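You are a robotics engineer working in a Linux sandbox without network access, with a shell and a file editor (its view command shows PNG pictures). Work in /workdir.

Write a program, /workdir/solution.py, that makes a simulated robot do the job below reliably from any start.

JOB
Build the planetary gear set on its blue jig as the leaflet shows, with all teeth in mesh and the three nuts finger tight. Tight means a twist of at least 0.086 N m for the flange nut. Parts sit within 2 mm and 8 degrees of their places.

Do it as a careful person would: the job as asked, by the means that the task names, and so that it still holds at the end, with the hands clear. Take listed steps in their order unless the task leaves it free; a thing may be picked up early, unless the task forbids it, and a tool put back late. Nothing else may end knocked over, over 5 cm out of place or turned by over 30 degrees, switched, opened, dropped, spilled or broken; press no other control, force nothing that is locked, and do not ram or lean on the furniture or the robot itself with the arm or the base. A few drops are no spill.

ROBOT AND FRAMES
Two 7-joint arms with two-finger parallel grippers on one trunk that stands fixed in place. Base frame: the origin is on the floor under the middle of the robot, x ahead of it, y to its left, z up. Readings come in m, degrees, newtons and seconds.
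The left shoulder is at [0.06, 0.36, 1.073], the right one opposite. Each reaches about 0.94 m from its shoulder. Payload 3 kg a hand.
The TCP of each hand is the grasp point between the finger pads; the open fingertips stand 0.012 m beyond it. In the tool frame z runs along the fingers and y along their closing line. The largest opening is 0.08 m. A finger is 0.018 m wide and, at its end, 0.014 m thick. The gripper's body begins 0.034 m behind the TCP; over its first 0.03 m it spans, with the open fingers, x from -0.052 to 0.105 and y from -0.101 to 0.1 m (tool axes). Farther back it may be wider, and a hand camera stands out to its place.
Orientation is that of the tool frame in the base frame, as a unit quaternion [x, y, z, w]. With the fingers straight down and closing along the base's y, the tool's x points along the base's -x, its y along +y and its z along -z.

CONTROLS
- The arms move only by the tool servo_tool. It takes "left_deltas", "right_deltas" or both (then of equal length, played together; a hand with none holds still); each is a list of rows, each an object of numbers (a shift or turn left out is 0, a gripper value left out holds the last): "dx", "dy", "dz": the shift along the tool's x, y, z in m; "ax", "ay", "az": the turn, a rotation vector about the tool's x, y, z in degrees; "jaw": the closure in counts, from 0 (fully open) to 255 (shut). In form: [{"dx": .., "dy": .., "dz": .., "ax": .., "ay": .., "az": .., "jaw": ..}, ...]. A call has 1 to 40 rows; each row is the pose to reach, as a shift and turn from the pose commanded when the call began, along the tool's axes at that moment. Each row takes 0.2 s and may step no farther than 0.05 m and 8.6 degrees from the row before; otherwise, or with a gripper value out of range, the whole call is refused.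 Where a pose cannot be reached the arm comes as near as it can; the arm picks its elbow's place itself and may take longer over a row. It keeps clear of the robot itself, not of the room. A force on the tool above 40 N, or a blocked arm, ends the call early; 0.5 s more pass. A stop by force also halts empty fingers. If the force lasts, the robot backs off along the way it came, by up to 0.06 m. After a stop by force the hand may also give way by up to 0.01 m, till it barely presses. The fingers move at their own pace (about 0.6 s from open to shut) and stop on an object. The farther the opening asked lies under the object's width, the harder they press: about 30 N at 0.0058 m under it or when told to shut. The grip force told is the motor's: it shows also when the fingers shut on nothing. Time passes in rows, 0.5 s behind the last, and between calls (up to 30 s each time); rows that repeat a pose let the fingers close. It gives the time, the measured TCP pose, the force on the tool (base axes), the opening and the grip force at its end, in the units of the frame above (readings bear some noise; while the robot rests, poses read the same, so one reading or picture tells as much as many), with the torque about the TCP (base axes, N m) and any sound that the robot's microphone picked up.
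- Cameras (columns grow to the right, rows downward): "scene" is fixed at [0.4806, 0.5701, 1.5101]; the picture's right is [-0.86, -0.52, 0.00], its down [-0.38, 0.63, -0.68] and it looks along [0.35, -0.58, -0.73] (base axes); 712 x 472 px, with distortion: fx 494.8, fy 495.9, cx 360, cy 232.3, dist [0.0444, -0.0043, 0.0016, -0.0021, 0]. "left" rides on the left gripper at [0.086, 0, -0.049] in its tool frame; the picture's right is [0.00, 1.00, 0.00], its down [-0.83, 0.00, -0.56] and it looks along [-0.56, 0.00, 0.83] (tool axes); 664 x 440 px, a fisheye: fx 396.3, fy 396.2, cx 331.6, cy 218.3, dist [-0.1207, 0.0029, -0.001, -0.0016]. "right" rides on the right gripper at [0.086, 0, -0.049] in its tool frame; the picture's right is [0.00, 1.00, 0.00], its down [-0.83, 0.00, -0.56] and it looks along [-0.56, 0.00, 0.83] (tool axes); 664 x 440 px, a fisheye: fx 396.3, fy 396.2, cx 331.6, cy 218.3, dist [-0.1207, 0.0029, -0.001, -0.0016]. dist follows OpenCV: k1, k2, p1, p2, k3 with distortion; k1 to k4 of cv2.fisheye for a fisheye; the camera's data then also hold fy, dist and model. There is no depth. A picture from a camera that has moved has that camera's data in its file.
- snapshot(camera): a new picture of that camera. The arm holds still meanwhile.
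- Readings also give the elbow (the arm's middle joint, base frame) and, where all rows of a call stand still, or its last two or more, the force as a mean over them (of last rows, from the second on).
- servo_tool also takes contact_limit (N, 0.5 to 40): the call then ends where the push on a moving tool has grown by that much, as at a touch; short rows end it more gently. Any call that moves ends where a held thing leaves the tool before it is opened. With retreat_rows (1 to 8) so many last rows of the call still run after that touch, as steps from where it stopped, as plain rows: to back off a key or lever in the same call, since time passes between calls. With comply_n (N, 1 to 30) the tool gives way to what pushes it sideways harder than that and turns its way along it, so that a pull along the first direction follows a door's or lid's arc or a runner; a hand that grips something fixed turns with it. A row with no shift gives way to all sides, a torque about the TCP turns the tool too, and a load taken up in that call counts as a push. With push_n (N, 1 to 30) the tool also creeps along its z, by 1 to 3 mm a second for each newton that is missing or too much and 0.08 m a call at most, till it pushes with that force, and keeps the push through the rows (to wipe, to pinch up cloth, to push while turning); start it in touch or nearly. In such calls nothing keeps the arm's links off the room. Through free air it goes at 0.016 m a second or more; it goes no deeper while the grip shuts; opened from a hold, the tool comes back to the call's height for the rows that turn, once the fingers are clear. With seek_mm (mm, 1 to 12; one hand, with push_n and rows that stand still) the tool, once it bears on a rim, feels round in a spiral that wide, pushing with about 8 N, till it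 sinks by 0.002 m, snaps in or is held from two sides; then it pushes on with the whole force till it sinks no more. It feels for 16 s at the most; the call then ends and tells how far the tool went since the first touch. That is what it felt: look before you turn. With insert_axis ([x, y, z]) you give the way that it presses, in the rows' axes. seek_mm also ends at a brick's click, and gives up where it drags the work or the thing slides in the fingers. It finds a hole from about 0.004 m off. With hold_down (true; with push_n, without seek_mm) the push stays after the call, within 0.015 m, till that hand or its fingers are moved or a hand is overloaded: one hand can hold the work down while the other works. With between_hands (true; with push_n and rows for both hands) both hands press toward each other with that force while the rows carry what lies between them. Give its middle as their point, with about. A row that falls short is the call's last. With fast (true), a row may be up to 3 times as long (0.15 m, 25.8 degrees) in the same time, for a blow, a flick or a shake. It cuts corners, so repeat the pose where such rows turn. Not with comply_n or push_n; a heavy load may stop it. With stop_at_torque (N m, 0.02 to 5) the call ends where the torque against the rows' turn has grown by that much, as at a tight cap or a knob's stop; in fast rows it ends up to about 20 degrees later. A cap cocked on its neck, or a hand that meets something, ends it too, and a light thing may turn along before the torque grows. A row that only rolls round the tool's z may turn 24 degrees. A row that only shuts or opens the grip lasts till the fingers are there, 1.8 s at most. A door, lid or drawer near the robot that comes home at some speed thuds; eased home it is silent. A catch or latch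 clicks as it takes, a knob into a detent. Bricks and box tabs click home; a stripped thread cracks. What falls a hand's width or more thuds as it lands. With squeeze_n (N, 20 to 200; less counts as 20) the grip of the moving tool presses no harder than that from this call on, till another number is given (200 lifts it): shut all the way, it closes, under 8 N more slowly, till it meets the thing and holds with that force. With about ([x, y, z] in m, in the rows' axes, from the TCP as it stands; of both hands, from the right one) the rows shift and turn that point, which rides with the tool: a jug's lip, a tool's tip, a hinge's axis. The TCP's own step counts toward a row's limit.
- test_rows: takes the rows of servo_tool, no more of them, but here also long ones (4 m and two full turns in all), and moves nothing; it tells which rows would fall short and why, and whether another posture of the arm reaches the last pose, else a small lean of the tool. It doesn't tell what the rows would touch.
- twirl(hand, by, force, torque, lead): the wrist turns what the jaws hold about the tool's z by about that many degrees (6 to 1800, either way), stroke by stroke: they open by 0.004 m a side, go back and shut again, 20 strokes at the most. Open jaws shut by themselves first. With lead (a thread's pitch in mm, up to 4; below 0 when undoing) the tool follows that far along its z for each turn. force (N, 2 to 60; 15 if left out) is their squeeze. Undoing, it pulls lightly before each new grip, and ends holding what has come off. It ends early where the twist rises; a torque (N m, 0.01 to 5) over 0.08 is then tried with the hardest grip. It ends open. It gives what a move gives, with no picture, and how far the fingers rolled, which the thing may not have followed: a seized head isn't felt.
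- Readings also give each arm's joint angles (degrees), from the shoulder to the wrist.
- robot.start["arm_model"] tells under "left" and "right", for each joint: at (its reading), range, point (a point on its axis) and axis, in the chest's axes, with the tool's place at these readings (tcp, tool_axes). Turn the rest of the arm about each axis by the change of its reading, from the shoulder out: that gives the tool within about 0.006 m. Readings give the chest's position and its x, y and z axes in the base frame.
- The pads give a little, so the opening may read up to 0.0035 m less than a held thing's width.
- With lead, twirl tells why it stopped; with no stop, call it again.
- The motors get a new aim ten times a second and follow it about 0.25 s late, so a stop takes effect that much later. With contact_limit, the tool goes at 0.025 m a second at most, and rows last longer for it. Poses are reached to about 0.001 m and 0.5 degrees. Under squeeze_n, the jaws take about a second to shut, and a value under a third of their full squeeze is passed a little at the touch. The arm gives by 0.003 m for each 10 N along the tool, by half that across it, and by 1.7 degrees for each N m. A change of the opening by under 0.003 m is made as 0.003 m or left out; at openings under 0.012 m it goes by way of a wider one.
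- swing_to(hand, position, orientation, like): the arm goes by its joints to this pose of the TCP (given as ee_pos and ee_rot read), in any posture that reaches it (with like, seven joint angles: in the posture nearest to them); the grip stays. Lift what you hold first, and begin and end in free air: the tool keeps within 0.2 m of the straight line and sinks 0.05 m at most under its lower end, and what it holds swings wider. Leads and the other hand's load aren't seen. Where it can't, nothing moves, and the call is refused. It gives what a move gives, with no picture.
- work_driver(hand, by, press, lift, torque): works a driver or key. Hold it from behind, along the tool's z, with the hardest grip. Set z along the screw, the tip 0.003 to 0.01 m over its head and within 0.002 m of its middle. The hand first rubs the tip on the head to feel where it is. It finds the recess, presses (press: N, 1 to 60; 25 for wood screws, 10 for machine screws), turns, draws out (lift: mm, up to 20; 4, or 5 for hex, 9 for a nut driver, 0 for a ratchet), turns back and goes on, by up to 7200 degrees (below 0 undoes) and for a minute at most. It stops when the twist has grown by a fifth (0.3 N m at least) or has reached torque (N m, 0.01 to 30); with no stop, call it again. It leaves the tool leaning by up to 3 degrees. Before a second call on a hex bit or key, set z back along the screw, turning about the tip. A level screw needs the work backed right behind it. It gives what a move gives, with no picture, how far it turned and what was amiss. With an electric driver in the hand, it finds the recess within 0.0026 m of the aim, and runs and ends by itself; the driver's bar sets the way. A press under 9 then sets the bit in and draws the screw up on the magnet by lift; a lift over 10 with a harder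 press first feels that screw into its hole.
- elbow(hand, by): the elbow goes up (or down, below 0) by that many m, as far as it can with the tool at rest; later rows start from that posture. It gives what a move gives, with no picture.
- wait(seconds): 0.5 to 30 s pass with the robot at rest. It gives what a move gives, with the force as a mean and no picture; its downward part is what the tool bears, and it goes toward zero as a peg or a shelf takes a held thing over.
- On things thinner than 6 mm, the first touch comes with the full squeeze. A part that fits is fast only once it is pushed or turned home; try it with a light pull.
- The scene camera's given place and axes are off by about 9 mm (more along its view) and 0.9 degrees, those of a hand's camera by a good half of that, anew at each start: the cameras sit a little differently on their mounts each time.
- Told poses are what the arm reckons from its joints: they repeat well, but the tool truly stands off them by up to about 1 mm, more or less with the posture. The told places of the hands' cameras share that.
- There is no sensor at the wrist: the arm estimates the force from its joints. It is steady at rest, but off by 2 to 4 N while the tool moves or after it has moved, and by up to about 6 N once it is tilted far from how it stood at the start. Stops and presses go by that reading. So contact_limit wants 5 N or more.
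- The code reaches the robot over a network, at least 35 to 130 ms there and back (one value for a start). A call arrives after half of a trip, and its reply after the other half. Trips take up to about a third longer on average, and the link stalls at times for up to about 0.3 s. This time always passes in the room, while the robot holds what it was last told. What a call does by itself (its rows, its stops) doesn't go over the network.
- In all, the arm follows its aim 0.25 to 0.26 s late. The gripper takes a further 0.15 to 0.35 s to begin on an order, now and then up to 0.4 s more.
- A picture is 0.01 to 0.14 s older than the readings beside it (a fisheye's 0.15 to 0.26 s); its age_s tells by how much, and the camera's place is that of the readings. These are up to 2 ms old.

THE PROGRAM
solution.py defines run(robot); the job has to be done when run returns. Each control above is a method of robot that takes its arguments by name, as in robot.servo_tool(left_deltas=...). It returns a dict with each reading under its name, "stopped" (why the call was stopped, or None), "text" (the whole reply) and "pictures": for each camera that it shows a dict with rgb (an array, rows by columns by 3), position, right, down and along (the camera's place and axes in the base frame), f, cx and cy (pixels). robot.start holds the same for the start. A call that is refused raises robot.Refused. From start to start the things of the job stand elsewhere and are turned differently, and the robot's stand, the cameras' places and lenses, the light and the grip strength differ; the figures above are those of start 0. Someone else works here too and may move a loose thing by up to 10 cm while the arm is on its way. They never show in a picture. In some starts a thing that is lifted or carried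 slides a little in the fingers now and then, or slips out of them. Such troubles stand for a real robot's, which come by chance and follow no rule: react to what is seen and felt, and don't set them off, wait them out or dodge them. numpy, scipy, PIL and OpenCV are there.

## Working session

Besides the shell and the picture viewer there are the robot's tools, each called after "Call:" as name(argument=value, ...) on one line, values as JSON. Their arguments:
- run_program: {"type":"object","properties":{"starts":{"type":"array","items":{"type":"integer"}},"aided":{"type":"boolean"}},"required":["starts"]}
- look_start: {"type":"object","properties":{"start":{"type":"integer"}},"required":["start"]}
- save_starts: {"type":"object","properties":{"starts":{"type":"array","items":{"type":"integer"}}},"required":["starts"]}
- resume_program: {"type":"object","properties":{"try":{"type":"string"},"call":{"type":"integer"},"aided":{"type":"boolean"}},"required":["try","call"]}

Start 0 reads:
clock: 0.0
left_ee_pos: [0.5201, 0.1466, 1.0103]
left_ee_rot: [0.001, 1.0, 0.0, 0.0]
left_ft_force: [0.0, 0.0, 0.0]
left_moment: [0.0, 0.0, 0.0]
left_finger_gap: 0.08
left_grasp_force: 0.0
left_joint angles: [20.2, -2.7, 4.7, 131.3, 0.3, 51.3, 24.6]
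left_elbow: [0.121, 0.3301, 1.393]
right_ee_pos: [0.5986, -0.3358, 1.0944]
right_ee_rot: [0.0, 1.0, 0.0, 0.0]
right_ft_force: [0.0, 0.0, 0.0]
right_moment: [0.0, 0.0, 0.0]
right_finger_gap: 0.08
right_grasp_force: 0.1
right_joint angles: [3.6, -2.4, -1.0, 117.9, 0.0, 64.5, 2.6]
right_elbow: [0.129, -0.357, 1.392]
chest position: [0.0002, -0.0002, 1.073]
chest axes: [[1.0, -0.0004, 0.0], [0.0004, 1.0, 0.0], [0.0, 0.0, 1.0]]
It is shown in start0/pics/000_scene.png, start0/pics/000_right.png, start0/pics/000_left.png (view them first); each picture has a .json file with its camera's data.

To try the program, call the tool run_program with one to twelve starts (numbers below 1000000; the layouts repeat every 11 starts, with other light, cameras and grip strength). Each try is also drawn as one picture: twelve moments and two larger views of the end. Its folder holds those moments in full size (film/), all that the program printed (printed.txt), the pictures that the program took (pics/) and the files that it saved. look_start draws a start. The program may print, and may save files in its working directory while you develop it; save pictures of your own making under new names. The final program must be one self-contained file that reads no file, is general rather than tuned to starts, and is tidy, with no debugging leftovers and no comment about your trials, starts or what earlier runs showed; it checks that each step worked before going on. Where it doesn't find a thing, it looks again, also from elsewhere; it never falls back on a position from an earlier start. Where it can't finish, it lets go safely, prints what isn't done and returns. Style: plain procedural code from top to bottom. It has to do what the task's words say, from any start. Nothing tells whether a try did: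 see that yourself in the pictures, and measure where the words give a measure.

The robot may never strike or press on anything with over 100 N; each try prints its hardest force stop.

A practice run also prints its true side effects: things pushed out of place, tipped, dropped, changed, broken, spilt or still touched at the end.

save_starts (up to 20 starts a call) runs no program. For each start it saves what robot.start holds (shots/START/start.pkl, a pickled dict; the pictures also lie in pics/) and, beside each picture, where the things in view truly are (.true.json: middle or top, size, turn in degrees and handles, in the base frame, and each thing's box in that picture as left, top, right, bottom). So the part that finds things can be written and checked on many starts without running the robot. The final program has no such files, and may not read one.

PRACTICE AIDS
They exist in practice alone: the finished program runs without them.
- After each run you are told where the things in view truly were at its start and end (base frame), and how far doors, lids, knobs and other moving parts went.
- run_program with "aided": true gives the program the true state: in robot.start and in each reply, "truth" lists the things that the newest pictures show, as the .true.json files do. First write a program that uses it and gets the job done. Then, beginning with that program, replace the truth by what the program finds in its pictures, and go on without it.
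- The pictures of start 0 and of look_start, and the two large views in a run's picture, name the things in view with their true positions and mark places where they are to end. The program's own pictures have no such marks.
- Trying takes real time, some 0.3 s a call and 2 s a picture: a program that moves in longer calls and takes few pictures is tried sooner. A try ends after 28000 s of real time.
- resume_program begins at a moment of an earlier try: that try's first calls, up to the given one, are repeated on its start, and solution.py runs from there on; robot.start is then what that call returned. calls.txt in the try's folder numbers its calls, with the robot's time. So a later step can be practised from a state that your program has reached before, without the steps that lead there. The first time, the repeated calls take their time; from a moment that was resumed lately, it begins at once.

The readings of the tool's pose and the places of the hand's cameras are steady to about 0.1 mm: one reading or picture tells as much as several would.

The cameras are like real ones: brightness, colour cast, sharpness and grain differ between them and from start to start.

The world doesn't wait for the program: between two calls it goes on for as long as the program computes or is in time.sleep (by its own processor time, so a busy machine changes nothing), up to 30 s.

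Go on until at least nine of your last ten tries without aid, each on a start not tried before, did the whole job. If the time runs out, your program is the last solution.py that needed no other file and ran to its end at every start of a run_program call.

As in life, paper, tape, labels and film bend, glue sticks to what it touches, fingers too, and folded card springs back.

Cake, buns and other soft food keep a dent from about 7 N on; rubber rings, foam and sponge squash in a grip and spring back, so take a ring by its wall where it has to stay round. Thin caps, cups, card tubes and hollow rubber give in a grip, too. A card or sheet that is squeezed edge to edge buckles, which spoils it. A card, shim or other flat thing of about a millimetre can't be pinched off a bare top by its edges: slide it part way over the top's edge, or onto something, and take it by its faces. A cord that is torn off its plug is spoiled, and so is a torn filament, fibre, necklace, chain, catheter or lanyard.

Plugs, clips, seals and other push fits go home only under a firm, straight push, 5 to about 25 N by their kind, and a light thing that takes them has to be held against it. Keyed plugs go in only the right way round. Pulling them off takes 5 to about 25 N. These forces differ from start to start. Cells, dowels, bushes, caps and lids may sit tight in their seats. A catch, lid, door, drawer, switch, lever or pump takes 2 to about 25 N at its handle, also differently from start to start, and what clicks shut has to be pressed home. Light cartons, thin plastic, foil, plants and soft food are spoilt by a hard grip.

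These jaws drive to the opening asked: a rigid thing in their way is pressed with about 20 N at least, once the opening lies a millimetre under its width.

```bash
cd /workdir; ls -laR . | head -50; cat start0/pics/*.json; nproc; free -g; python3 -c "import cv2, scipy, numpy; print(cv2.__version__, scipy.__version__, numpy.__version__)"
```

```text
.:
total 16
drwxr-xr-x  4 agent agent 4096 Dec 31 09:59 .
drwxr-xr-x 22 root  root  4096 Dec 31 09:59 ..
drwxr-xr-x  2 agent agent 4096 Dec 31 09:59 pics
drwxr-xr-x  3 agent agent 4096 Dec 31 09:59 start0

./pics:
total 8
drwxr-xr-x 2 agent agent 4096 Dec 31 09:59 .
drwxr-xr-x 4 agent agent 4096 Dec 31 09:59 ..

./start0:
total 12
drwxr-xr-x 3 agent agent 4096 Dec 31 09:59 .
drwxr-xr-x 4 agent agent 4096 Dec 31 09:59 ..
drwxr-xr-x 2 agent agent 4096 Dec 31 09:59 pics

./start0/pics:
total 1340
drwxr-xr-x 2 agent agent   4096 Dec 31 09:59 .
drwxr-xr-x 3 agent agent   4096 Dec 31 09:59 ..
-rw-r--r-- 1 agent agent    272 Jan  1  1970 000_left.json
-rw-r--r-- 1 agent agent 371079 Jan  1  1970 000_left.png
-rw-r--r-- 1 agent agent    275 Jan  1  1970 000_right.json
-rw-r--r-- 1 agent agent 463917 Jan  1  1970 000_right.png
-rw-r--r-- 1 agent agent    278 Jan  1  1970 000_scene.json
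-rw-r--r-- 1 agent agent 510308 Jan  1  1970 000_scene.png
{"position": [0.4342, 0.1459, 1.0588], "right": [0.0022, 1.0, -0.0007], "down": [0.827, -0.0015, 0.5622], "along": [0.5622, -0.0018, -0.827], "f": 396.3, "cx": 331.6, "cy": 218.3, "fy": 396.2, "dist": [-0.1207, 0.0029, -0.001, -0.0016], "model": "fisheye", "age_s": 0.181}{"position": [0.5126, -0.3371, 1.1429], "right": [0.0022, 1.0, -0.0009], "down": [0.8277, -0.0013, 0.5612], "along": [0.5612, -0.0019, -0.8277], "f": 396.3, "cx": 331.6, "cy": 218.3, "fy": 396.2, "dist": [-0.1207, 0.0029, -0.001, -0.0016], "model": "fisheye", "age_s": 0.152}{"position": [0.4806, 0.5701, 1.5101], "right": [-0.8563, -0.5164, 0.0], "down": [-0.3795, 0.6293, -0.6782], "along": [0.3502, -0.5808, -0.7349], "f": 494.8, "cx": 360.0, "cy": 232.3, "fy": 495.9, "dist": [0.0444, -0.0043, 0.0016, -0.0021, 0], "model": "radial", "age_s": 0.024}2
               total        used        free      shared  buff/cache   available
Mem:               3           0           3           0           0           3
Swap:              0           0           0
4.12.0 1.16.1 2.3.5
```

View /workdir/start0/pics/000_scene.png

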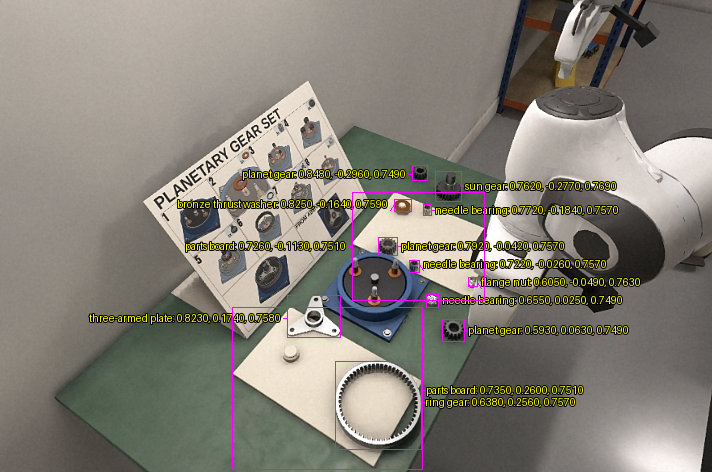

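View /workdir/start0/pics/000_left.png

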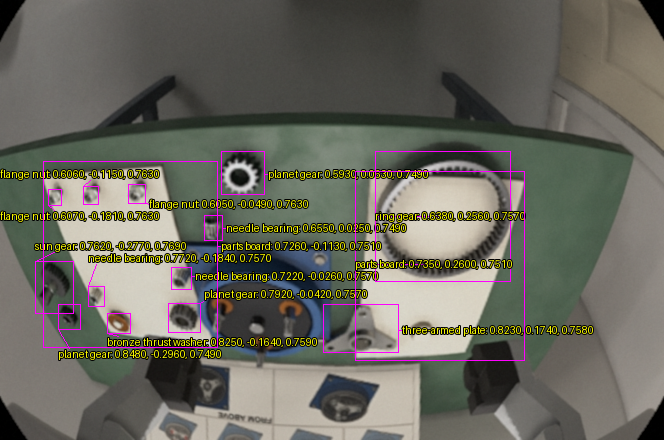

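View /workdir/start0/pics/000_right.png

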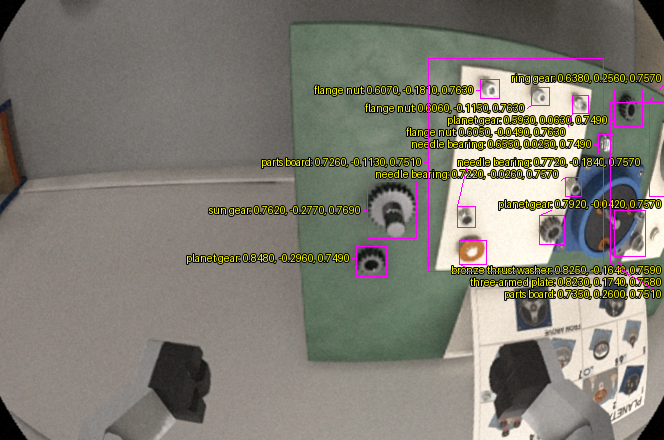

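Call:
save_starts(starts=[0,1,2,3,4,5,6,7,8,9,10])

```text
shots/0: start.pkl, pics/000_scene.true.json, pics/000_right.true.json, pics/000_left.true.json
shots/1: start.pkl, pics/000_scene.true.json, pics/000_right.true.json, pics/000_left.true.json
shots/2: start.pkl, pics/000_scene.true.json, pics/000_right.true.json, pics/000_left.true.json
shots/3: start.pkl, pics/000_scene.true.json, pics/000_right.true.json, pics/000_left.true.json
shots/4: start.pkl, pics/000_scene.true.json, pics/000_right.true.json, pics/000_left.true.json
shots/5: start.pkl, pics/000_scene.true.json, pics/000_right.true.json, pics/000_left.true.json
shots/6: start.pkl, pics/000_scene.true.json, pics/000_right.true.json, pics/000_left.true.json
shots/7: start.pkl, pics/000_scene.true.json, pics/000_right.true.json, pics/000_left.true.json
shots/8: start.pkl, pics/000_scene.true.json, pics/000_right.true.json, pics/000_left.true.json
shots/9: start.pkl, pics/000_scene.true.json, pics/000_right.true.json, pics/000_left.true.json
shots/10: start.pkl, pics/000_scene.true.json, pics/000_right.true.json, pics/000_left.true.json
```

```bash
cd /workdir; ls shots/0/pics; cat shots/0/pics/000_scene.true.json; echo; python3 -c "
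import pickle
d=pickle.load(open('shots/0/start.pkl','rb'))
for k,v in d.items():
    if k=='pictures':
        for c,p in v.items(): print(c,{a:(b if a!='rgb' else b.shape) for a,b in p.items()})
    else: print(k,v)
"
```

```text
000_left.json
000_left.png
000_left.true.json
000_right.json
000_right.png
000_right.true.json
000_scene.json
000_scene.png
000_scene.true.json
{"time_s": 0.0, "things": [{"name": "bronze thrust washer", "centre": [0.825, -0.164, 0.759], "size": [0.038, 0.038, 0.002], "yaw": -89.0, "tilt": 0, "foot_top_z": [0.758, 0.76], "box": [394, 199, 411, 211]}, {"name": "needle bearing", "centre": [0.655, 0.025, 0.749], "size": [0.018, 0.018, 0.018], "yaw": 90.0, "tilt": 90, "foot_top_z": [0.736, 0.761], "box": [426, 294, 438, 307]}, {"name": "planet gear", "centre": [0.792, -0.042, 0.757], "size": [0.037, 0.037, 0.018], "yaw": -41.0, "tilt": 0, "foot_top_z": [0.748, 0.766], "box": [378, 237, 397, 255]}, {"name": "needle bearing", "centre": [0.722, -0.026, 0.757], "size": [0.018, 0.018, 0.018], "yaw": 132.0, "tilt": 0, "foot_top_z": [0.748, 0.766], "box": [409, 260, 419, 272]}, {"name": "planet gear", "centre": [0.593, 0.063, 0.749], "size": [0.037, 0.037, 0.018], "yaw": 160.0, "tilt": 0, "foot_top_z": [0.74, 0.758], "box": [442, 319, 464, 341]}, {"name": "needle bearing", "centre": [0.772, -0.184, 0.757], "size": [0.018, 0.018, 0.018], "yaw": -25.0, "tilt": 0, "foot_top_z": [0.748, 0.766], "box": [423, 204, 431, 215]}, {"name": "planet gear", "centre": [0.848, -0.296, 0.749], "size": [0.037, 0.037, 0.018], "yaw": 58.0, "tilt": 0, "foot_top_z": [0.74, 0.758], "box": [412, 165, 427, 180]}, {"name": "sun gear", "centre": [0.762, -0.277, 0.769], "size": [0.058, 0.058, 0.058], "yaw": 130.0, "tilt": 0, "foot_top_z": [0.74, 0.798], "box": [435, 171, 461, 201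]}, {"name": "ring gear", "centre": [0.638, 0.256, 0.757], "size": [0.138, 0.138, 0.018], "yaw": 11.0, "tilt": 0, "foot_top_z": [0.748, 0.766], "box": [335, 361, 421, 449]}, {"name": "three-armed plate", "centre": [0.823, 0.174, 0.758], "size": [0.096, 0.086, 0.017], "yaw": -149.0, "tilt": 2, "foot_top_z": [0.748, 0.767], "box": [287, 295, 340, 337]}, {"name": "flange nut", "centre": [0.605, -0.049, 0.763], "size": [0.017, 0.017, 0.011], "yaw": -89.0, "tilt": 0, "foot_top_z": [0.758, 0.769], "box": [468, 277, 477, 286]}, {"name": "flange nut", "centre": [0.606, -0.115, 0.763], "size": [0.017, 0.017, 0.011], "yaw": -89.0, "tilt": 0, "foot_top_z": [0.758, 0.769]}, {"name": "flange nut", "centre": [0.607, -0.181, 0.763], "size": [0.017, 0.017, 0.011], "yaw": -89.0, "tilt": 0, "foot_top_z": [0.758, 0.769]}, {"name": "parts board", "centre": [0.735, 0.26, 0.751], "size": [0.16, 0.28, 0.023], "yaw": -90.0, "tilt": 0, "foot_top_z": [0.74, 0.763], "box": [232, 307, 422, 469]}, {"name": "parts board", "centre": [0.726, -0.113, 0.751], "size": [0.19, 0.28, 0.023], "yaw": -89.0, "tilt": 0, "foot_top_z": [0.74, 0.763], "box": [352, 192, 484, 300]}]}
stopped None
text clock: 0.0
left_ee_pos: [0.5201, 0.1466, 1.0103]
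left_ee_rot: [0.001, 1.0, 0.0, 0.0]
left_ft_force: [0.0, 0.0, 0.0]
left_moment: [0.0, 0.0, 0.0]
left_finger_gap: 0.08
left_grasp_force: 0.0
left_joint angles: [20.2, -2.7, 4.7, 131.3, 0.3, 51.3, 24.6]
left_elbow: [0.121, 0.3301, 1.393]
right_ee_pos: [0.5986, -0.3358, 1.0944]
right_ee_rot: [0.0, 1.0, 0.0, 0.0]
right_ft_force: [0.0, 0.0, 0.0]
right_moment: [0.0, 0.0, 0.0]
right_finger_gap: 0.08
right_grasp_force: 0.1
right_joint angles: [3.6, -2.4, -1.0, 117.9, 0.0, 64.5, 2.6]
right_elbow: [0.129, -0.357, 1.392]
chest position: [0.0002, -0.0002, 1.073]
chest axes: [[1.0, -0.0004, 0.0], [0.0004, 1.0, 0.0], [0.0, 0.0, 1.0]]
clock 0.0
left_ee_pos [0.5201, 0.1466, 1.0103]
left_ee_rot [0.001, 1.0, 0.0, 0.0]
left_ft_force [0.0, 0.0, 0.0]
left_moment [0.0, 0.0, 0.0]
left_finger_gap 0.08
left_grasp_force 0.0
left_joint angles [20.2, -2.7, 4.7, 131.3, 0.3, 51.3, 24.6]
left_elbow [0.121, 0.3301, 1.393]
right_ee_pos [0.5986, -0.3358, 1.0944]
right_ee_rot [0.0, 1.0, 0.0, 0.0]
right_ft_force [0.0, 0.0, 0.0]
right_moment [0.0, 0.0, 0.0]
right_finger_gap 0.08
right_grasp_force 0.1
right_joint angles [3.6, -2.4, -1.0, 117.9, 0.0, 64.5, 2.6]
right_elbow [0.129, -0.357, 1.392]
chest position [0.0002, -0.0002, 1.073]
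chest axes [[1.0, -0.0004, 0.0], [0.0004, 1.0, 0.0], [0.0, 0.0, 1.0]]
scene {'position': array([0.4806, 0.5701, 1.5101]), 'right': array([-0.8563, -0.5164,  0.    ]), 'down': array([-0.3795,  0.6293, -0.6782]), 'along': array([ 0.3502, -0.5808, -0.7349]), 'f': 494.8, 'cx': 360.0, 'cy': 232.3, 'fy': 495.9, 'dist': array([ 0.0444, -0.0043,  0.0016, -0.0021,  0.    ]), 'model': 'radial', 'age_s': 0.024, 'rgb': (472, 712, 3)}
right {'position': array([ 0.5126, -0.3371,  1.1429]), 'right': array([ 2.2e-03,  1.0e+00, -9.0e-04]), 'down': array([ 0.8277, -0.0013,  0.5612]), 'along': array([ 0.5612, -0.0019, -0.8277]), 'f': 396.3, 'cx': 331.6, 'cy': 218.3, 'fy': 396.2, 'dist': array([-0.1207,  0.0029, -0.001 , -0.0016]), 'model': 'fisheye', 'age_s': 0.152, 'rgb': (440, 664, 3)}
left {'position': array([0.4342, 0.1459, 1.0588]), 'right': array([ 2.2e-03,  1.0e+00, -7.0e-04]), 'down': array([ 0.827 , -0.0015,  0.5622]), 'along': array([ 0.5622, -0.0018, -0.827 ]), 'f': 396.3, 'cx': 331.6, 'cy': 218.3, 'fy': 396.2, 'dist': array([-0.1207,  0.0029, -0.001 , -0.0016]), 'model': 'fisheye', 'age_s': 0.181, 'rgb': (440, 664, 3)}
arm_model {'left': {'at': [20.19, -2.72, 4.66, 131.34, 0.27, 51.34, 24.63], 'range': [[-164.0, 164.0], [-99.0, 99.0], [-164.0, 164.0], [6.0, 174.0], [-164.0, 164.0], [-33.0, 179.0], [-209.0, 119.0]], 'point': [[0.06, 0.36, 0.0], [0.06, 0.36, 0.0], [0.0459, 0.3652, 0.3156], [0.1207, 0.3305, 0.3195], [0.4399, 0.1835, 0.1442], [0.4399, 0.1835, 0.1442], [0.5199, 0.1467, 0.0373]], 'axis': [[0.0, 0.0, -1.0], [0.3452, 0.9385, 0.0], [0.0445, -0.0164, -0.9989], [0.4202, 0.9074, 0.0038], [-0.7098, 0.326, 0.6244], [0.4175, 0.9087, 0.0001], [-0.0004, 0.0001, 1.0]], 'slides': [False, False, False, False, False, False, False], 'tcp': [0.52, 0.1467, -0.0627], 'tool_axes': [[-1.0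, 0.0007, -0.0004], [0.0007, 1.0, 0.0], [0.0004, -0.0001, -1.0]]}, 'right': {'at': [3.56, -2.36, -0.96, 117.86, -0.04, 64.53, 2.63], 'range': [[-164.0, 164.0], [-99.0, 99.0], [-164.0, 164.0], [6.0, 174.0], [-164.0, 164.0], [-33.0, 179.0], [-209.0, 119.0]], 'point': [[0.06, -0.36, 0.0], [0.06, -0.36, 0.0], [0.047, -0.3608, 0.3157], [0.1294, -0.3571, 0.3191], [0.5111, -0.3397, 0.2283], [0.5111, -0.3397, 0.2283], [0.5989, -0.3357, 0.1213]], 'axis': [[0.0, 0.0, 1.0], [-0.062, 0.9981, 0.0], [-0.0411, -0.0026, 0.9992], [-0.0452, 0.999, 0.0007], [0.9017, 0.0411, -0.4305], [-0.0455, 0.999, 0.0001], [-0.0005, 0.0001, -1.0]], 'slides': [False, False, False, False, False, False, False], 'tcp': [0.5989, -0.3357, 0.0213], 'tool_axes': [[-1.0, 0.0003, 0.0005], [0.0003, 1.0, 0.0001], [-0.0005, 0.0001, -1.0]]}}
```

```bash
cd /workdir; mkdir -p tmp; cat > tmp/list.py <<'E'
import json,pickle,sys,numpy as np
for s in map(int,sys.argv[1:]):
    d=pickle.load(open(f'shots/{s}/start.pkl','rb'))
    print('== start',s,d['left_ee_pos'],d['right_ee_pos'],d['chest position'],d['pictures']['scene']['position'])
    seen={}
    for c in ['scene','left','right']:
        for t in json.load(open(f'shots/{s}/pics/000_{c}.true.json'))['things']:
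            seen[(t['name'],tuple(t['centre']))]=t
    for k in sorted(seen):
        t=seen[k]; print('  %-22s'%t['name'],t['centre'],t['size'],t['yaw'],t['tilt'],t['foot_top_z'], {a:b for a,b in t.items() if a not in('name','centre','size','yaw','tilt','foot_top_z','box')} or '')
E
python3 tmp/list.py 0 1 2 3 4 5 6 7 8 9 10
python3 -c "
import pickle,cv2,numpy as np
ims=[pickle.load(open(f'shots/{s}/start.pkl','rb'))['pictures']['scene']['rgb'] for s in range(11)]
print([i.shape for i in ims])
ims=[cv2.resize(i,(712,472)) for i in ims]
ims.append(ims[0]*0)
cv2.imwrite('tmp/sc1.png',np.vstack([np.hstack(ims[i:i+2]) for i in (0,2,4)])[...,::-1])
cv2.imwrite('tmp/sc2.png',np.vstack([np.hstack(ims[i:i+2]) for i in (6,8,10)])[...,::-1])
"
```

```text
== start 0 [0.5201, 0.1466, 1.0103] [0.5986, -0.3358, 1.0944] [0.0002, -0.0002, 1.073] [0.4806 0.5701 1.5101]
  bronze thrust washer   [0.825, -0.164, 0.759] [0.038, 0.038, 0.002] -89.0 0 [0.758, 0.76] 
  flange nut             [0.605, -0.049, 0.763] [0.017, 0.017, 0.011] -89.0 0 [0.758, 0.769] 
  flange nut             [0.606, -0.115, 0.763] [0.017, 0.017, 0.011] -89.0 0 [0.758, 0.769] 
  flange nut             [0.607, -0.181, 0.763] [0.017, 0.017, 0.011] -89.0 0 [0.758, 0.769] 
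  needle bearing         [0.655, 0.025, 0.749] [0.018, 0.018, 0.018] 90.0 90 [0.736, 0.761] 
  needle bearing         [0.722, -0.026, 0.757] [0.018, 0.018, 0.018] 132.0 0 [0.748, 0.766] 
  needle bearing         [0.772, -0.184, 0.757] [0.018, 0.018, 0.018] -25.0 0 [0.748, 0.766] 
  parts board            [0.726, -0.113, 0.751] [0.19, 0.28, 0.023] -89.0 0 [0.74, 0.763] 
  parts board            [0.735, 0.26, 0.751] [0.16, 0.28, 0.023] -90.0 0 [0.74, 0.763] 
  planet gear            [0.593, 0.063, 0.749] [0.037, 0.037, 0.018] 160.0 0 [0.74, 0.758] 
  planet gear            [0.792, -0.042, 0.757] [0.037, 0.037, 0.018] -41.0 0 [0.748, 0.766] 
  planet gear            [0.848, -0.296, 0.749] [0.037, 0.037, 0.018] 58.0 0 [0.74, 0.758] 
  ring gear              [0.638, 0.256, 0.757] [0.138, 0.138, 0.018] 11.0 0 [0.748, 0.766] 
  sun gear               [0.762, -0.277, 0.769] [0.058, 0.058, 0.058] 130.0 0 [0.74, 0.798] 
  three-armed plate      [0.823, 0.174, 0.758] [0.096, 0.086, 0.017] -149.0 2 [0.748, 0.767] 
== start 1 [0.4956, 0.1732, 1.0742] [0.5736, -0.3355, 1.0773] [-0.0002, -0.0002, 1.073] [0.4154 0.0462 1.728 ]
  bronze thrust washer   [0.833, -0.247, 0.759] [0.038, 0.038, 0.002] -90.0 0 [0.758, 0.76] 
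  flange nut             [0.615, -0.261, 0.763] [0.017, 0.017, 0.011] -90.0 0 [0.758, 0.769] 
  flange nut             [0.615, -0.195, 0.763] [0.017, 0.017, 0.011] -90.0 0 [0.758, 0.769] 
  flange nut             [0.615, -0.129, 0.763] [0.017, 0.017, 0.011] -90.0 0 [0.758, 0.769] 
  needle bearing         [0.633, -0.062, 0.749] [0.018, 0.018, 0.018] -20.0 0 [0.74, 0.758] 
  needle bearing         [0.811, 0.09, 0.759] [0.018, 0.018, 0.018] -78.0 0 [0.75, 0.768] 
  needle bearing         [0.853, -0.111, 0.757] [0.018, 0.018, 0.018] 21.0 0 [0.748, 0.766] 
  parts board            [0.735, -0.195, 0.751] [0.19, 0.28, 0.023] -90.0 0 [0.74, 0.763] 
  parts board            [0.735, 0.222, 0.751] [0.16, 0.28, 0.023] -91.0 0 [0.74, 0.763] 
  planet gear            [0.606, 0.036, 0.749] [0.037, 0.037, 0.018] -130.0 0 [0.74, 0.758] 
  planet gear            [0.698, -0.365, 0.749] [0.037, 0.037, 0.018] 98.0 0 [0.74, 0.758] 
  planet gear            [0.787, -0.347, 0.749] [0.037, 0.037, 0.018] 141.0 0 [0.74, 0.758] 
  ring gear              [0.626, 0.195, 0.757] [0.138, 0.138, 0.018] 84.0 0 [0.748, 0.766] 
  sun gear               [0.949, -0.316, 0.769] [0.058, 0.058, 0.058] -28.0 0 [0.74, 0.798] 
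  three-armed plate      [0.768, 0.305, 0.756] [0.096, 0.086, 0.017] 96.0 8 [0.74, 0.772] 
== start 2 [0.6103, 0.2024, 1.0799] [0.5702, -0.3289, 1.11] [-0.0, 0.0, 1.073] [ 0.216  -0.6827  1.1963]
  bronze thrust washer   [0.833, -0.147, 0.759] [0.038, 0.038, 0.002] -90.0 0 [0.758, 0.76] 
  flange nut             [0.615, -0.161, 0.763] [0.017, 0.017, 0.011] -90.0 0 [0.758, 0.769] 
  flange nut             [0.615, -0.095, 0.763] [0.017, 0.017, 0.011] -90.0 0 [0.758, 0.769] 
  flange nut             [0.615, -0.029, 0.763] [0.017, 0.017, 0.011] -90.0 0 [0.758, 0.769] 
  needle bearing         [0.56, -0.169, 0.749] [0.018, 0.018, 0.018] 134.0 0 [0.74, 0.758] 
  needle bearing         [0.593, 0.098, 0.749] [0.018, 0.018, 0.018] -20.0 0 [0.74, 0.758] 
  needle bearing         [0.728, -0.014, 0.757] [0.018, 0.018, 0.018] 173.0 0 [0.748, 0.766] 
  parts board            [0.714, 0.354, 0.751] [0.16, 0.28, 0.023] -89.0 0 [0.74, 0.763] 
  planet gear            [0.613, 0.04, 0.749] [0.037, 0.037, 0.018] 81.0 0 [0.74, 0.758] 
  planet gear            [0.734, -0.223, 0.749] [0.037, 0.037, 0.018] 87.0 0 [0.74, 0.758] 
  planet gear            [0.735, -0.126, 0.757] [0.037, 0.037, 0.018] -18.0 0 [0.748, 0.766] 
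  ring gear              [0.619, 0.422, 0.755] [0.138, 0.138, 0.018] 143.0 5 [0.738, 0.773] 
  sun gear               [0.65, 0.119, 0.774] [0.058, 0.058, 0.058] -76.0 11 [0.739, 0.809] 
  three-armed plate      [0.801, 0.355, 0.766] [0.096, 0.086, 0.017] -89.0 0 [0.758, 0.775] 
== start 3 [0.566, 0.1204, 1.0201] [0.5148, -0.3498, 1.0233] [0.0001, 0.0001, 1.0729] [ 0.49   -0.0505  1.7815]
  bronze thrust washer   [0.819, -0.252, 0.759] [0.038, 0.038, 0.002] -90.0 0 [0.758, 0.76] 
  flange nut             [0.601, -0.264, 0.763] [0.017, 0.017, 0.011] -90.0 0 [0.758, 0.769] 
  flange nut             [0.602, -0.198, 0.763] [0.017, 0.017, 0.011] -90.0 0 [0.758, 0.769] 
  flange nut             [0.602, -0.132, 0.763] [0.017, 0.017, 0.011] -90.0 0 [0.758, 0.769] 
  needle bearing         [0.576, 0.013, 0.749] [0.018, 0.018, 0.018] -55.0 0 [0.74, 0.758] 
  needle bearing         [0.644, -0.333, 0.749] [0.018, 0.018, 0.018] -26.0 0 [0.74, 0.758] 
  needle bearing         [0.854, -0.084, 0.749] [0.018, 0.018, 0.018] 151.0 0 [0.74, 0.758] 
  parts board            [0.722, -0.199, 0.751] [0.19, 0.28, 0.023] -90.0 0 [0.74, 0.763] 
  parts board            [0.725, 0.202, 0.751] [0.16, 0.28, 0.023] -90.0 0 [0.74, 0.763] 
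  planet gear            [0.6, -0.041, 0.749] [0.037, 0.037, 0.018] 150.0 0 [0.74, 0.758] 
  planet gear            [0.631, 0.073, 0.749] [0.037, 0.037, 0.018] 173.0 0 [0.74, 0.758] 
  planet gear            [0.703, -0.35, 0.749] [0.037, 0.037, 0.018] -114.0 0 [0.74, 0.758] 
  ring gear              [0.631, 0.276, 0.755] [0.138, 0.138, 0.018] 41.0 5 [0.738, 0.772] 
  sun gear               [0.74, -0.154, 0.777] [0.058, 0.058, 0.058] -130.0 0 [0.748, 0.806] 
  three-armed plate      [0.792, 0.269, 0.756] [0.096, 0.086, 0.017] 84.0 0 [0.748, 0.765] 
== start 4 [0.5645, 0.1807, 1.0114] [0.4705, -0.298, 1.016] [0.0001, 0.0001, 1.0731] [ 0.3738 -0.1587  1.7396]
  bronze thrust washer   [0.833, -0.247, 0.759] [0.038, 0.038, 0.002] -90.0 0 [0.758, 0.76] 
  flange nut             [0.615, -0.261, 0.763] [0.017, 0.017, 0.011] -90.0 0 [0.758, 0.769] 
  flange nut             [0.615, -0.195, 0.763] [0.017, 0.017, 0.011] -90.0 0 [0.758, 0.769] 
  flange nut             [0.615, -0.129, 0.763] [0.017, 0.017, 0.011] -90.0 0 [0.758, 0.769] 
  needle bearing         [0.628, 0.053, 0.749] [0.018, 0.018, 0.018] -80.0 0 [0.74, 0.758] 
  needle bearing         [0.815, -0.332, 0.749] [0.018, 0.018, 0.018] -77.0 0 [0.74, 0.758] 
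  needle bearing         [0.869, 0.074, 0.749] [0.018, 0.018, 0.018] 158.0 0 [0.74, 0.758] 
  parts board            [0.728, 0.231, 0.751] [0.16, 0.28, 0.023] -91.0 0 [0.74, 0.763] 
  parts board            [0.735, -0.195, 0.751] [0.19, 0.28, 0.023] -90.0 0 [0.74, 0.763] 
  planet gear            [0.623, -0.021, 0.749] [0.037, 0.037, 0.018] -126.0 0 [0.74, 0.758] 
  planet gear            [0.679, -0.142, 0.757] [0.037, 0.037, 0.018] 60.0 0 [0.748, 0.766] 
  planet gear            [0.745, -0.229, 0.757] [0.037, 0.037, 0.018] 44.0 0 [0.748, 0.766] 
  ring gear              [0.61, 0.163, 0.755] [0.138, 0.138, 0.018] 83.0 5 [0.738, 0.771] 
  sun gear               [0.93, -0.306, 0.769] [0.058, 0.058, 0.058] 22.0 0 [0.74, 0.798] 
  three-armed plate      [0.803, 0.288, 0.756] [0.096, 0.086, 0.017] -107.0 0 [0.748, 0.765] 
== start 5 [0.5724, 0.2633, 1.021] [0.5019, -0.2112, 1.0834] [-0.0, -0.0001, 1.0731] [ 0.3797 -0.6968  1.4653]
  bronze thrust washer   [0.833, -0.247, 0.759] [0.038, 0.038, 0.002] -90.0 0 [0.758, 0.76] 
  flange nut             [0.615, -0.261, 0.763] [0.017, 0.017, 0.011] -90.0 0 [0.758, 0.769] 
  flange nut             [0.615, -0.195, 0.763] [0.017, 0.017, 0.011] -90.0 0 [0.758, 0.769] 
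  flange nut             [0.615, -0.129, 0.763] [0.017, 0.017, 0.011] -90.0 0 [0.758, 0.769] 
  needle bearing         [0.603, 0.065, 0.749] [0.018, 0.018, 0.018] 46.0 0 [0.74, 0.758] 
  needle bearing         [0.66, 0.018, 0.749] [0.018, 0.018, 0.018] -90.0 90 [0.738, 0.759] 
  needle bearing         [0.671, -0.082, 0.749] [0.018, 0.018, 0.018] 68.0 0 [0.74, 0.758] 
  parts board            [0.73, 0.206, 0.751] [0.16, 0.28, 0.023] -92.0 0 [0.74, 0.763] 
  parts board            [0.735, -0.195, 0.751] [0.19, 0.28, 0.023] -90.0 0 [0.74, 0.763] 
  planet gear            [0.567, -0.173, 0.749] [0.037, 0.037, 0.018] 14.0 0 [0.74, 0.758] 
  planet gear            [0.606, 0.0, 0.749] [0.037, 0.037, 0.018] 51.0 0 [0.74, 0.758] 
  planet gear            [0.763, -0.362, 0.749] [0.037, 0.037, 0.018] -131.0 0 [0.74, 0.758] 
  ring gear              [0.643, 0.289, 0.755] [0.138, 0.138, 0.018] -110.0 5 [0.738, 0.773] 
  sun gear               [0.68, -0.266, 0.777] [0.058, 0.058, 0.058] -120.0 0 [0.748, 0.806] 
  three-armed plate      [0.813, 0.28, 0.756] [0.096, 0.086, 0.017] -45.0 0 [0.748, 0.765] 
== start 6 [0.5189, 0.3651, 1.0489] [0.5279, -0.098, 1.0363] [0.0, 0.0001, 1.073] [0.0449 0.0233 1.461 ]
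  bronze thrust washer   [0.626, -0.057, 0.759] [0.038, 0.038, 0.002] -135.0 0 [0.758, 0.76] 
  flange nut             [0.462, 0.088, 0.763] [0.017, 0.017, 0.011] -135.0 0 [0.758, 0.769] 
  flange nut             [0.509, 0.134, 0.763] [0.017, 0.017, 0.011] -135.0 0 [0.758, 0.769] 
  flange nut             [0.556, 0.181, 0.763] [0.017, 0.017, 0.011] -135.0 0 [0.758, 0.769] 
  needle bearing         [0.384, 0.037, 0.749] [0.018, 0.018, 0.018] -63.0 0 [0.74, 0.758] 
  needle bearing         [0.683, 0.151, 0.759] [0.018, 0.018, 0.018] 135.0 0 [0.75, 0.768] 
  needle bearing         [0.788, 0.049, 0.749] [0.018, 0.018, 0.018] -37.0 0 [0.74, 0.758] 
  parts board            [0.594, 0.049, 0.751] [0.19, 0.28, 0.023] -135.0 0 [0.74, 0.763] 
  planet gear            [0.472, -0.043, 0.749] [0.037, 0.037, 0.018] 25.0 0 [0.74, 0.758] 
  planet gear            [0.629, 0.043, 0.757] [0.037, 0.037, 0.018] 107.0 0 [0.748, 0.766] 
  planet gear            [0.68, 0.091, 0.757] [0.037, 0.037, 0.018] 32.0 0 [0.748, 0.766] 
  ring gear              [0.896, 0.448, 0.757] [0.138, 0.138, 0.018] 112.0 0 [0.748, 0.766] 
  sun gear               [0.723, -0.166, 0.769] [0.058, 0.058, 0.058] 42.0 0 [0.74, 0.798] 
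  three-armed plate      [0.665, 0.289, 0.748] [0.096, 0.086, 0.017] -117.0 0 [0.74, 0.757] 
== start 7 [0.6385, 0.1931, 1.1172] [0.5255, -0.3205, 1.0134] [-0.0, 0.0001, 1.0729] [ 0.4112 -0.779   1.3824]
  bronze thrust washer   [0.833, -0.247, 0.759] [0.038, 0.038, 0.002] -90.0 0 [0.758, 0.76] 
  flange nut             [0.615, -0.261, 0.763] [0.017, 0.017, 0.011] -90.0 0 [0.758, 0.769] 
  flange nut             [0.615, -0.195, 0.763] [0.017, 0.017, 0.011] -90.0 0 [0.758, 0.769] 
  flange nut             [0.615, -0.129, 0.763] [0.017, 0.017, 0.011] -90.0 0 [0.758, 0.769] 
  needle bearing         [0.565, -0.156, 0.749] [0.018, 0.018, 0.018] 5.0 0 [0.74, 0.758] 
  needle bearing         [0.629, -0.05, 0.749] [0.018, 0.018, 0.018] -159.0 0 [0.74, 0.758] 
  needle bearing         [0.754, -0.196, 0.757] [0.018, 0.018, 0.018] 45.0 0 [0.748, 0.766] 
  parts board            [0.725, 0.237, 0.751] [0.16, 0.28, 0.023] -88.0 0 [0.74, 0.763] 
  parts board            [0.735, -0.195, 0.751] [0.19, 0.28, 0.023] -90.0 0 [0.74, 0.763] 
  planet gear            [0.617, 0.022, 0.749] [0.037, 0.037, 0.018] 126.0 0 [0.74, 0.758] 
  planet gear            [0.732, -0.301, 0.754] [0.037, 0.037, 0.018] -10.0 18 [0.739, 0.769] 
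  planet gear            [0.81, -0.384, 0.749] [0.037, 0.037, 0.018] -59.0 0 [0.74, 0.758] 
  ring gear              [0.614, 0.261, 0.757] [0.138, 0.138, 0.018] -48.0 6 [0.738, 0.776] 
  sun gear               [0.935, -0.283, 0.769] [0.058, 0.058, 0.058] 53.0 0 [0.74, 0.798] 
  three-armed plate      [0.855, 0.328, 0.754] [0.096, 0.086, 0.017] 3.0 10 [0.734, 0.774] 
== start 8 [0.6122, 0.2309, 1.0259] [0.5594, -0.2631, 1.1057] [-0.0001, 0.0001, 1.0731] [ 0.2211 -0.7     1.2505]
  bronze thrust washer   [0.828, -0.251, 0.759] [0.038, 0.038, 0.002] -89.0 0 [0.758, 0.76] 
  flange nut             [0.608, -0.137, 0.763] [0.017, 0.017, 0.011] -89.0 0 [0.758, 0.769] 
  flange nut             [0.61, -0.203, 0.763] [0.017, 0.017, 0.011] -89.0 0 [0.758, 0.769] 
  flange nut             [0.611, -0.269, 0.763] [0.017, 0.017, 0.011] -89.0 0 [0.758, 0.769] 
  needle bearing         [0.572, 0.01, 0.749] [0.018, 0.018, 0.018] 80.0 0 [0.74, 0.758] 
  needle bearing         [0.725, -0.161, 0.757] [0.018, 0.018, 0.018] -105.0 0 [0.748, 0.766] 
  needle bearing         [0.77, -0.203, 0.757] [0.018, 0.018, 0.018] 174.0 0 [0.748, 0.766] 
  parts board            [0.73, -0.201, 0.751] [0.19, 0.28, 0.023] -89.0 0 [0.74, 0.763] 
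  parts board            [0.735, 0.21, 0.751] [0.16, 0.28, 0.023] -90.0 0 [0.74, 0.763] 
  planet gear            [0.606, -0.045, 0.749] [0.037, 0.037, 0.018] 39.0 0 [0.74, 0.758] 
  planet gear            [0.623, 0.073, 0.749] [0.037, 0.037, 0.018] -134.0 0 [0.74, 0.758] 
  planet gear            [0.923, -0.271, 0.749] [0.037, 0.037, 0.018] 170.0 0 [0.74, 0.758] 
  ring gear              [0.638, 0.261, 0.756] [0.138, 0.138, 0.018] -92.0 6 [0.737, 0.775] 
  sun gear               [0.718, -0.09, 0.774] [0.058, 0.058, 0.058] -90.0 12 [0.74, 0.809] 
  three-armed plate      [0.829, 0.286, 0.756] [0.096, 0.086, 0.017] 81.0 0 [0.748, 0.765] 
== start 9 [0.5545, 0.1607, 1.0447] [0.5795, -0.3037, 1.0156] [0.0002, -0.0001, 1.073] [0.2403 0.6557 1.4095]
  bronze thrust washer   [0.817, -0.139, 0.759] [0.038, 0.038, 0.002] -88.0 0 [0.758, 0.76] 
  flange nut             [0.594, -0.03, 0.763] [0.017, 0.017, 0.011] -88.0 0 [0.758, 0.769] 
  flange nut             [0.597, -0.096, 0.763] [0.017, 0.017, 0.011] -88.0 0 [0.758, 0.769] 
  flange nut             [0.6, -0.162, 0.763] [0.017, 0.017, 0.011] -88.0 0 [0.758, 0.769] 
  needle bearing         [0.781, 0.206, 0.749] [0.018, 0.018, 0.018] 180.0 0 [0.74, 0.758] 
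  needle bearing         [0.866, 0.136, 0.749] [0.018, 0.018, 0.018] -91.0 90 [0.736, 0.762] 
  needle bearing         [0.871, 0.175, 0.749] [0.018, 0.018, 0.018] 65.0 0 [0.74, 0.758] 
  parts board            [0.717, -0.091, 0.751] [0.19, 0.28, 0.023] -88.0 0 [0.74, 0.763] 
  parts board            [0.734, 0.334, 0.751] [0.16, 0.28, 0.023] -95.0 0 [0.74, 0.763] 
  planet gear            [0.648, -0.119, 0.757] [0.037, 0.037, 0.018] 87.0 0 [0.748, 0.766] 
  planet gear            [0.683, -0.245, 0.749] [0.037, 0.037, 0.018] 27.0 0 [0.74, 0.758] 
  planet gear            [0.861, -0.232, 0.749] [0.037, 0.037, 0.018] -161.0 0 [0.74, 0.758] 
  ring gear              [0.622, 0.337, 0.757] [0.138, 0.138, 0.018] -46.0 0 [0.748, 0.766] 
  sun gear               [0.761, -0.057, 0.777] [0.058, 0.058, 0.058] 86.0 0 [0.748, 0.806] 
  three-armed plate      [0.626, 0.107, 0.752] [0.096, 0.086, 0.017] 23.0 7 [0.735, 0.768] 
== start 10 [0.5589, 0.2864, 1.084] [0.5214, -0.1522, 1.0313] [0.0002, -0.0, 1.0728] [0.2202 0.7874 1.395 ]
  bronze thrust washer   [0.81, -0.065, 0.759] [0.038, 0.038, 0.002] -88.0 0 [0.758, 0.76] 
  flange nut             [0.588, 0.045, 0.763] [0.017, 0.017, 0.011] -88.0 0 [0.758, 0.769] 
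  flange nut             [0.59, -0.021, 0.763] [0.017, 0.017, 0.011] -88.0 0 [0.758, 0.769] 
  flange nut             [0.593, -0.087, 0.763] [0.017, 0.017, 0.011] -88.0 0 [0.758, 0.769] 
  needle bearing         [0.589, 0.234, 0.749] [0.018, 0.018, 0.018] 69.0 0 [0.74, 0.758] 
  needle bearing         [0.674, -0.049, 0.757] [0.018, 0.018, 0.018] 90.0 0 [0.748, 0.766] 
  needle bearing         [0.728, -0.006, 0.757] [0.018, 0.018, 0.018] -166.0 0 [0.748, 0.766] 
  parts board            [0.71, -0.017, 0.751] [0.19, 0.28, 0.023] -88.0 0 [0.74, 0.763] 
  parts board            [0.722, 0.356, 0.751] [0.16, 0.28, 0.023] -95.0 0 [0.74, 0.763] 
  planet gear            [0.627, 0.137, 0.749] [0.037, 0.037, 0.018] 91.0 0 [0.74, 0.758] 
  planet gear            [0.657, 0.226, 0.749] [0.037, 0.037, 0.018] 81.0 0 [0.74, 0.758] 
  planet gear            [0.729, -0.108, 0.757] [0.037, 0.037, 0.018] 87.0 0 [0.748, 0.766] 
  ring gear              [0.665, 0.454, 0.756] [0.138, 0.138, 0.018] -102.0 6 [0.739, 0.772] 
  sun gear               [0.698, -0.218, 0.769] [0.058, 0.058, 0.058] 68.0 0 [0.74, 0.798] 
  three-armed plate      [0.822, 0.4, 0.756] [0.096, 0.086, 0.017] -18.0 0 [0.748, 0.765] 
[(472, 712, 3), (472, 712, 3), (472, 712, 3), (472, 712, 3), (472, 712, 3), (472, 712, 3), (472, 712, 3), (472, 712, 3), (472, 712, 3), (472, 712, 3), (472, 712, 3)]
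```

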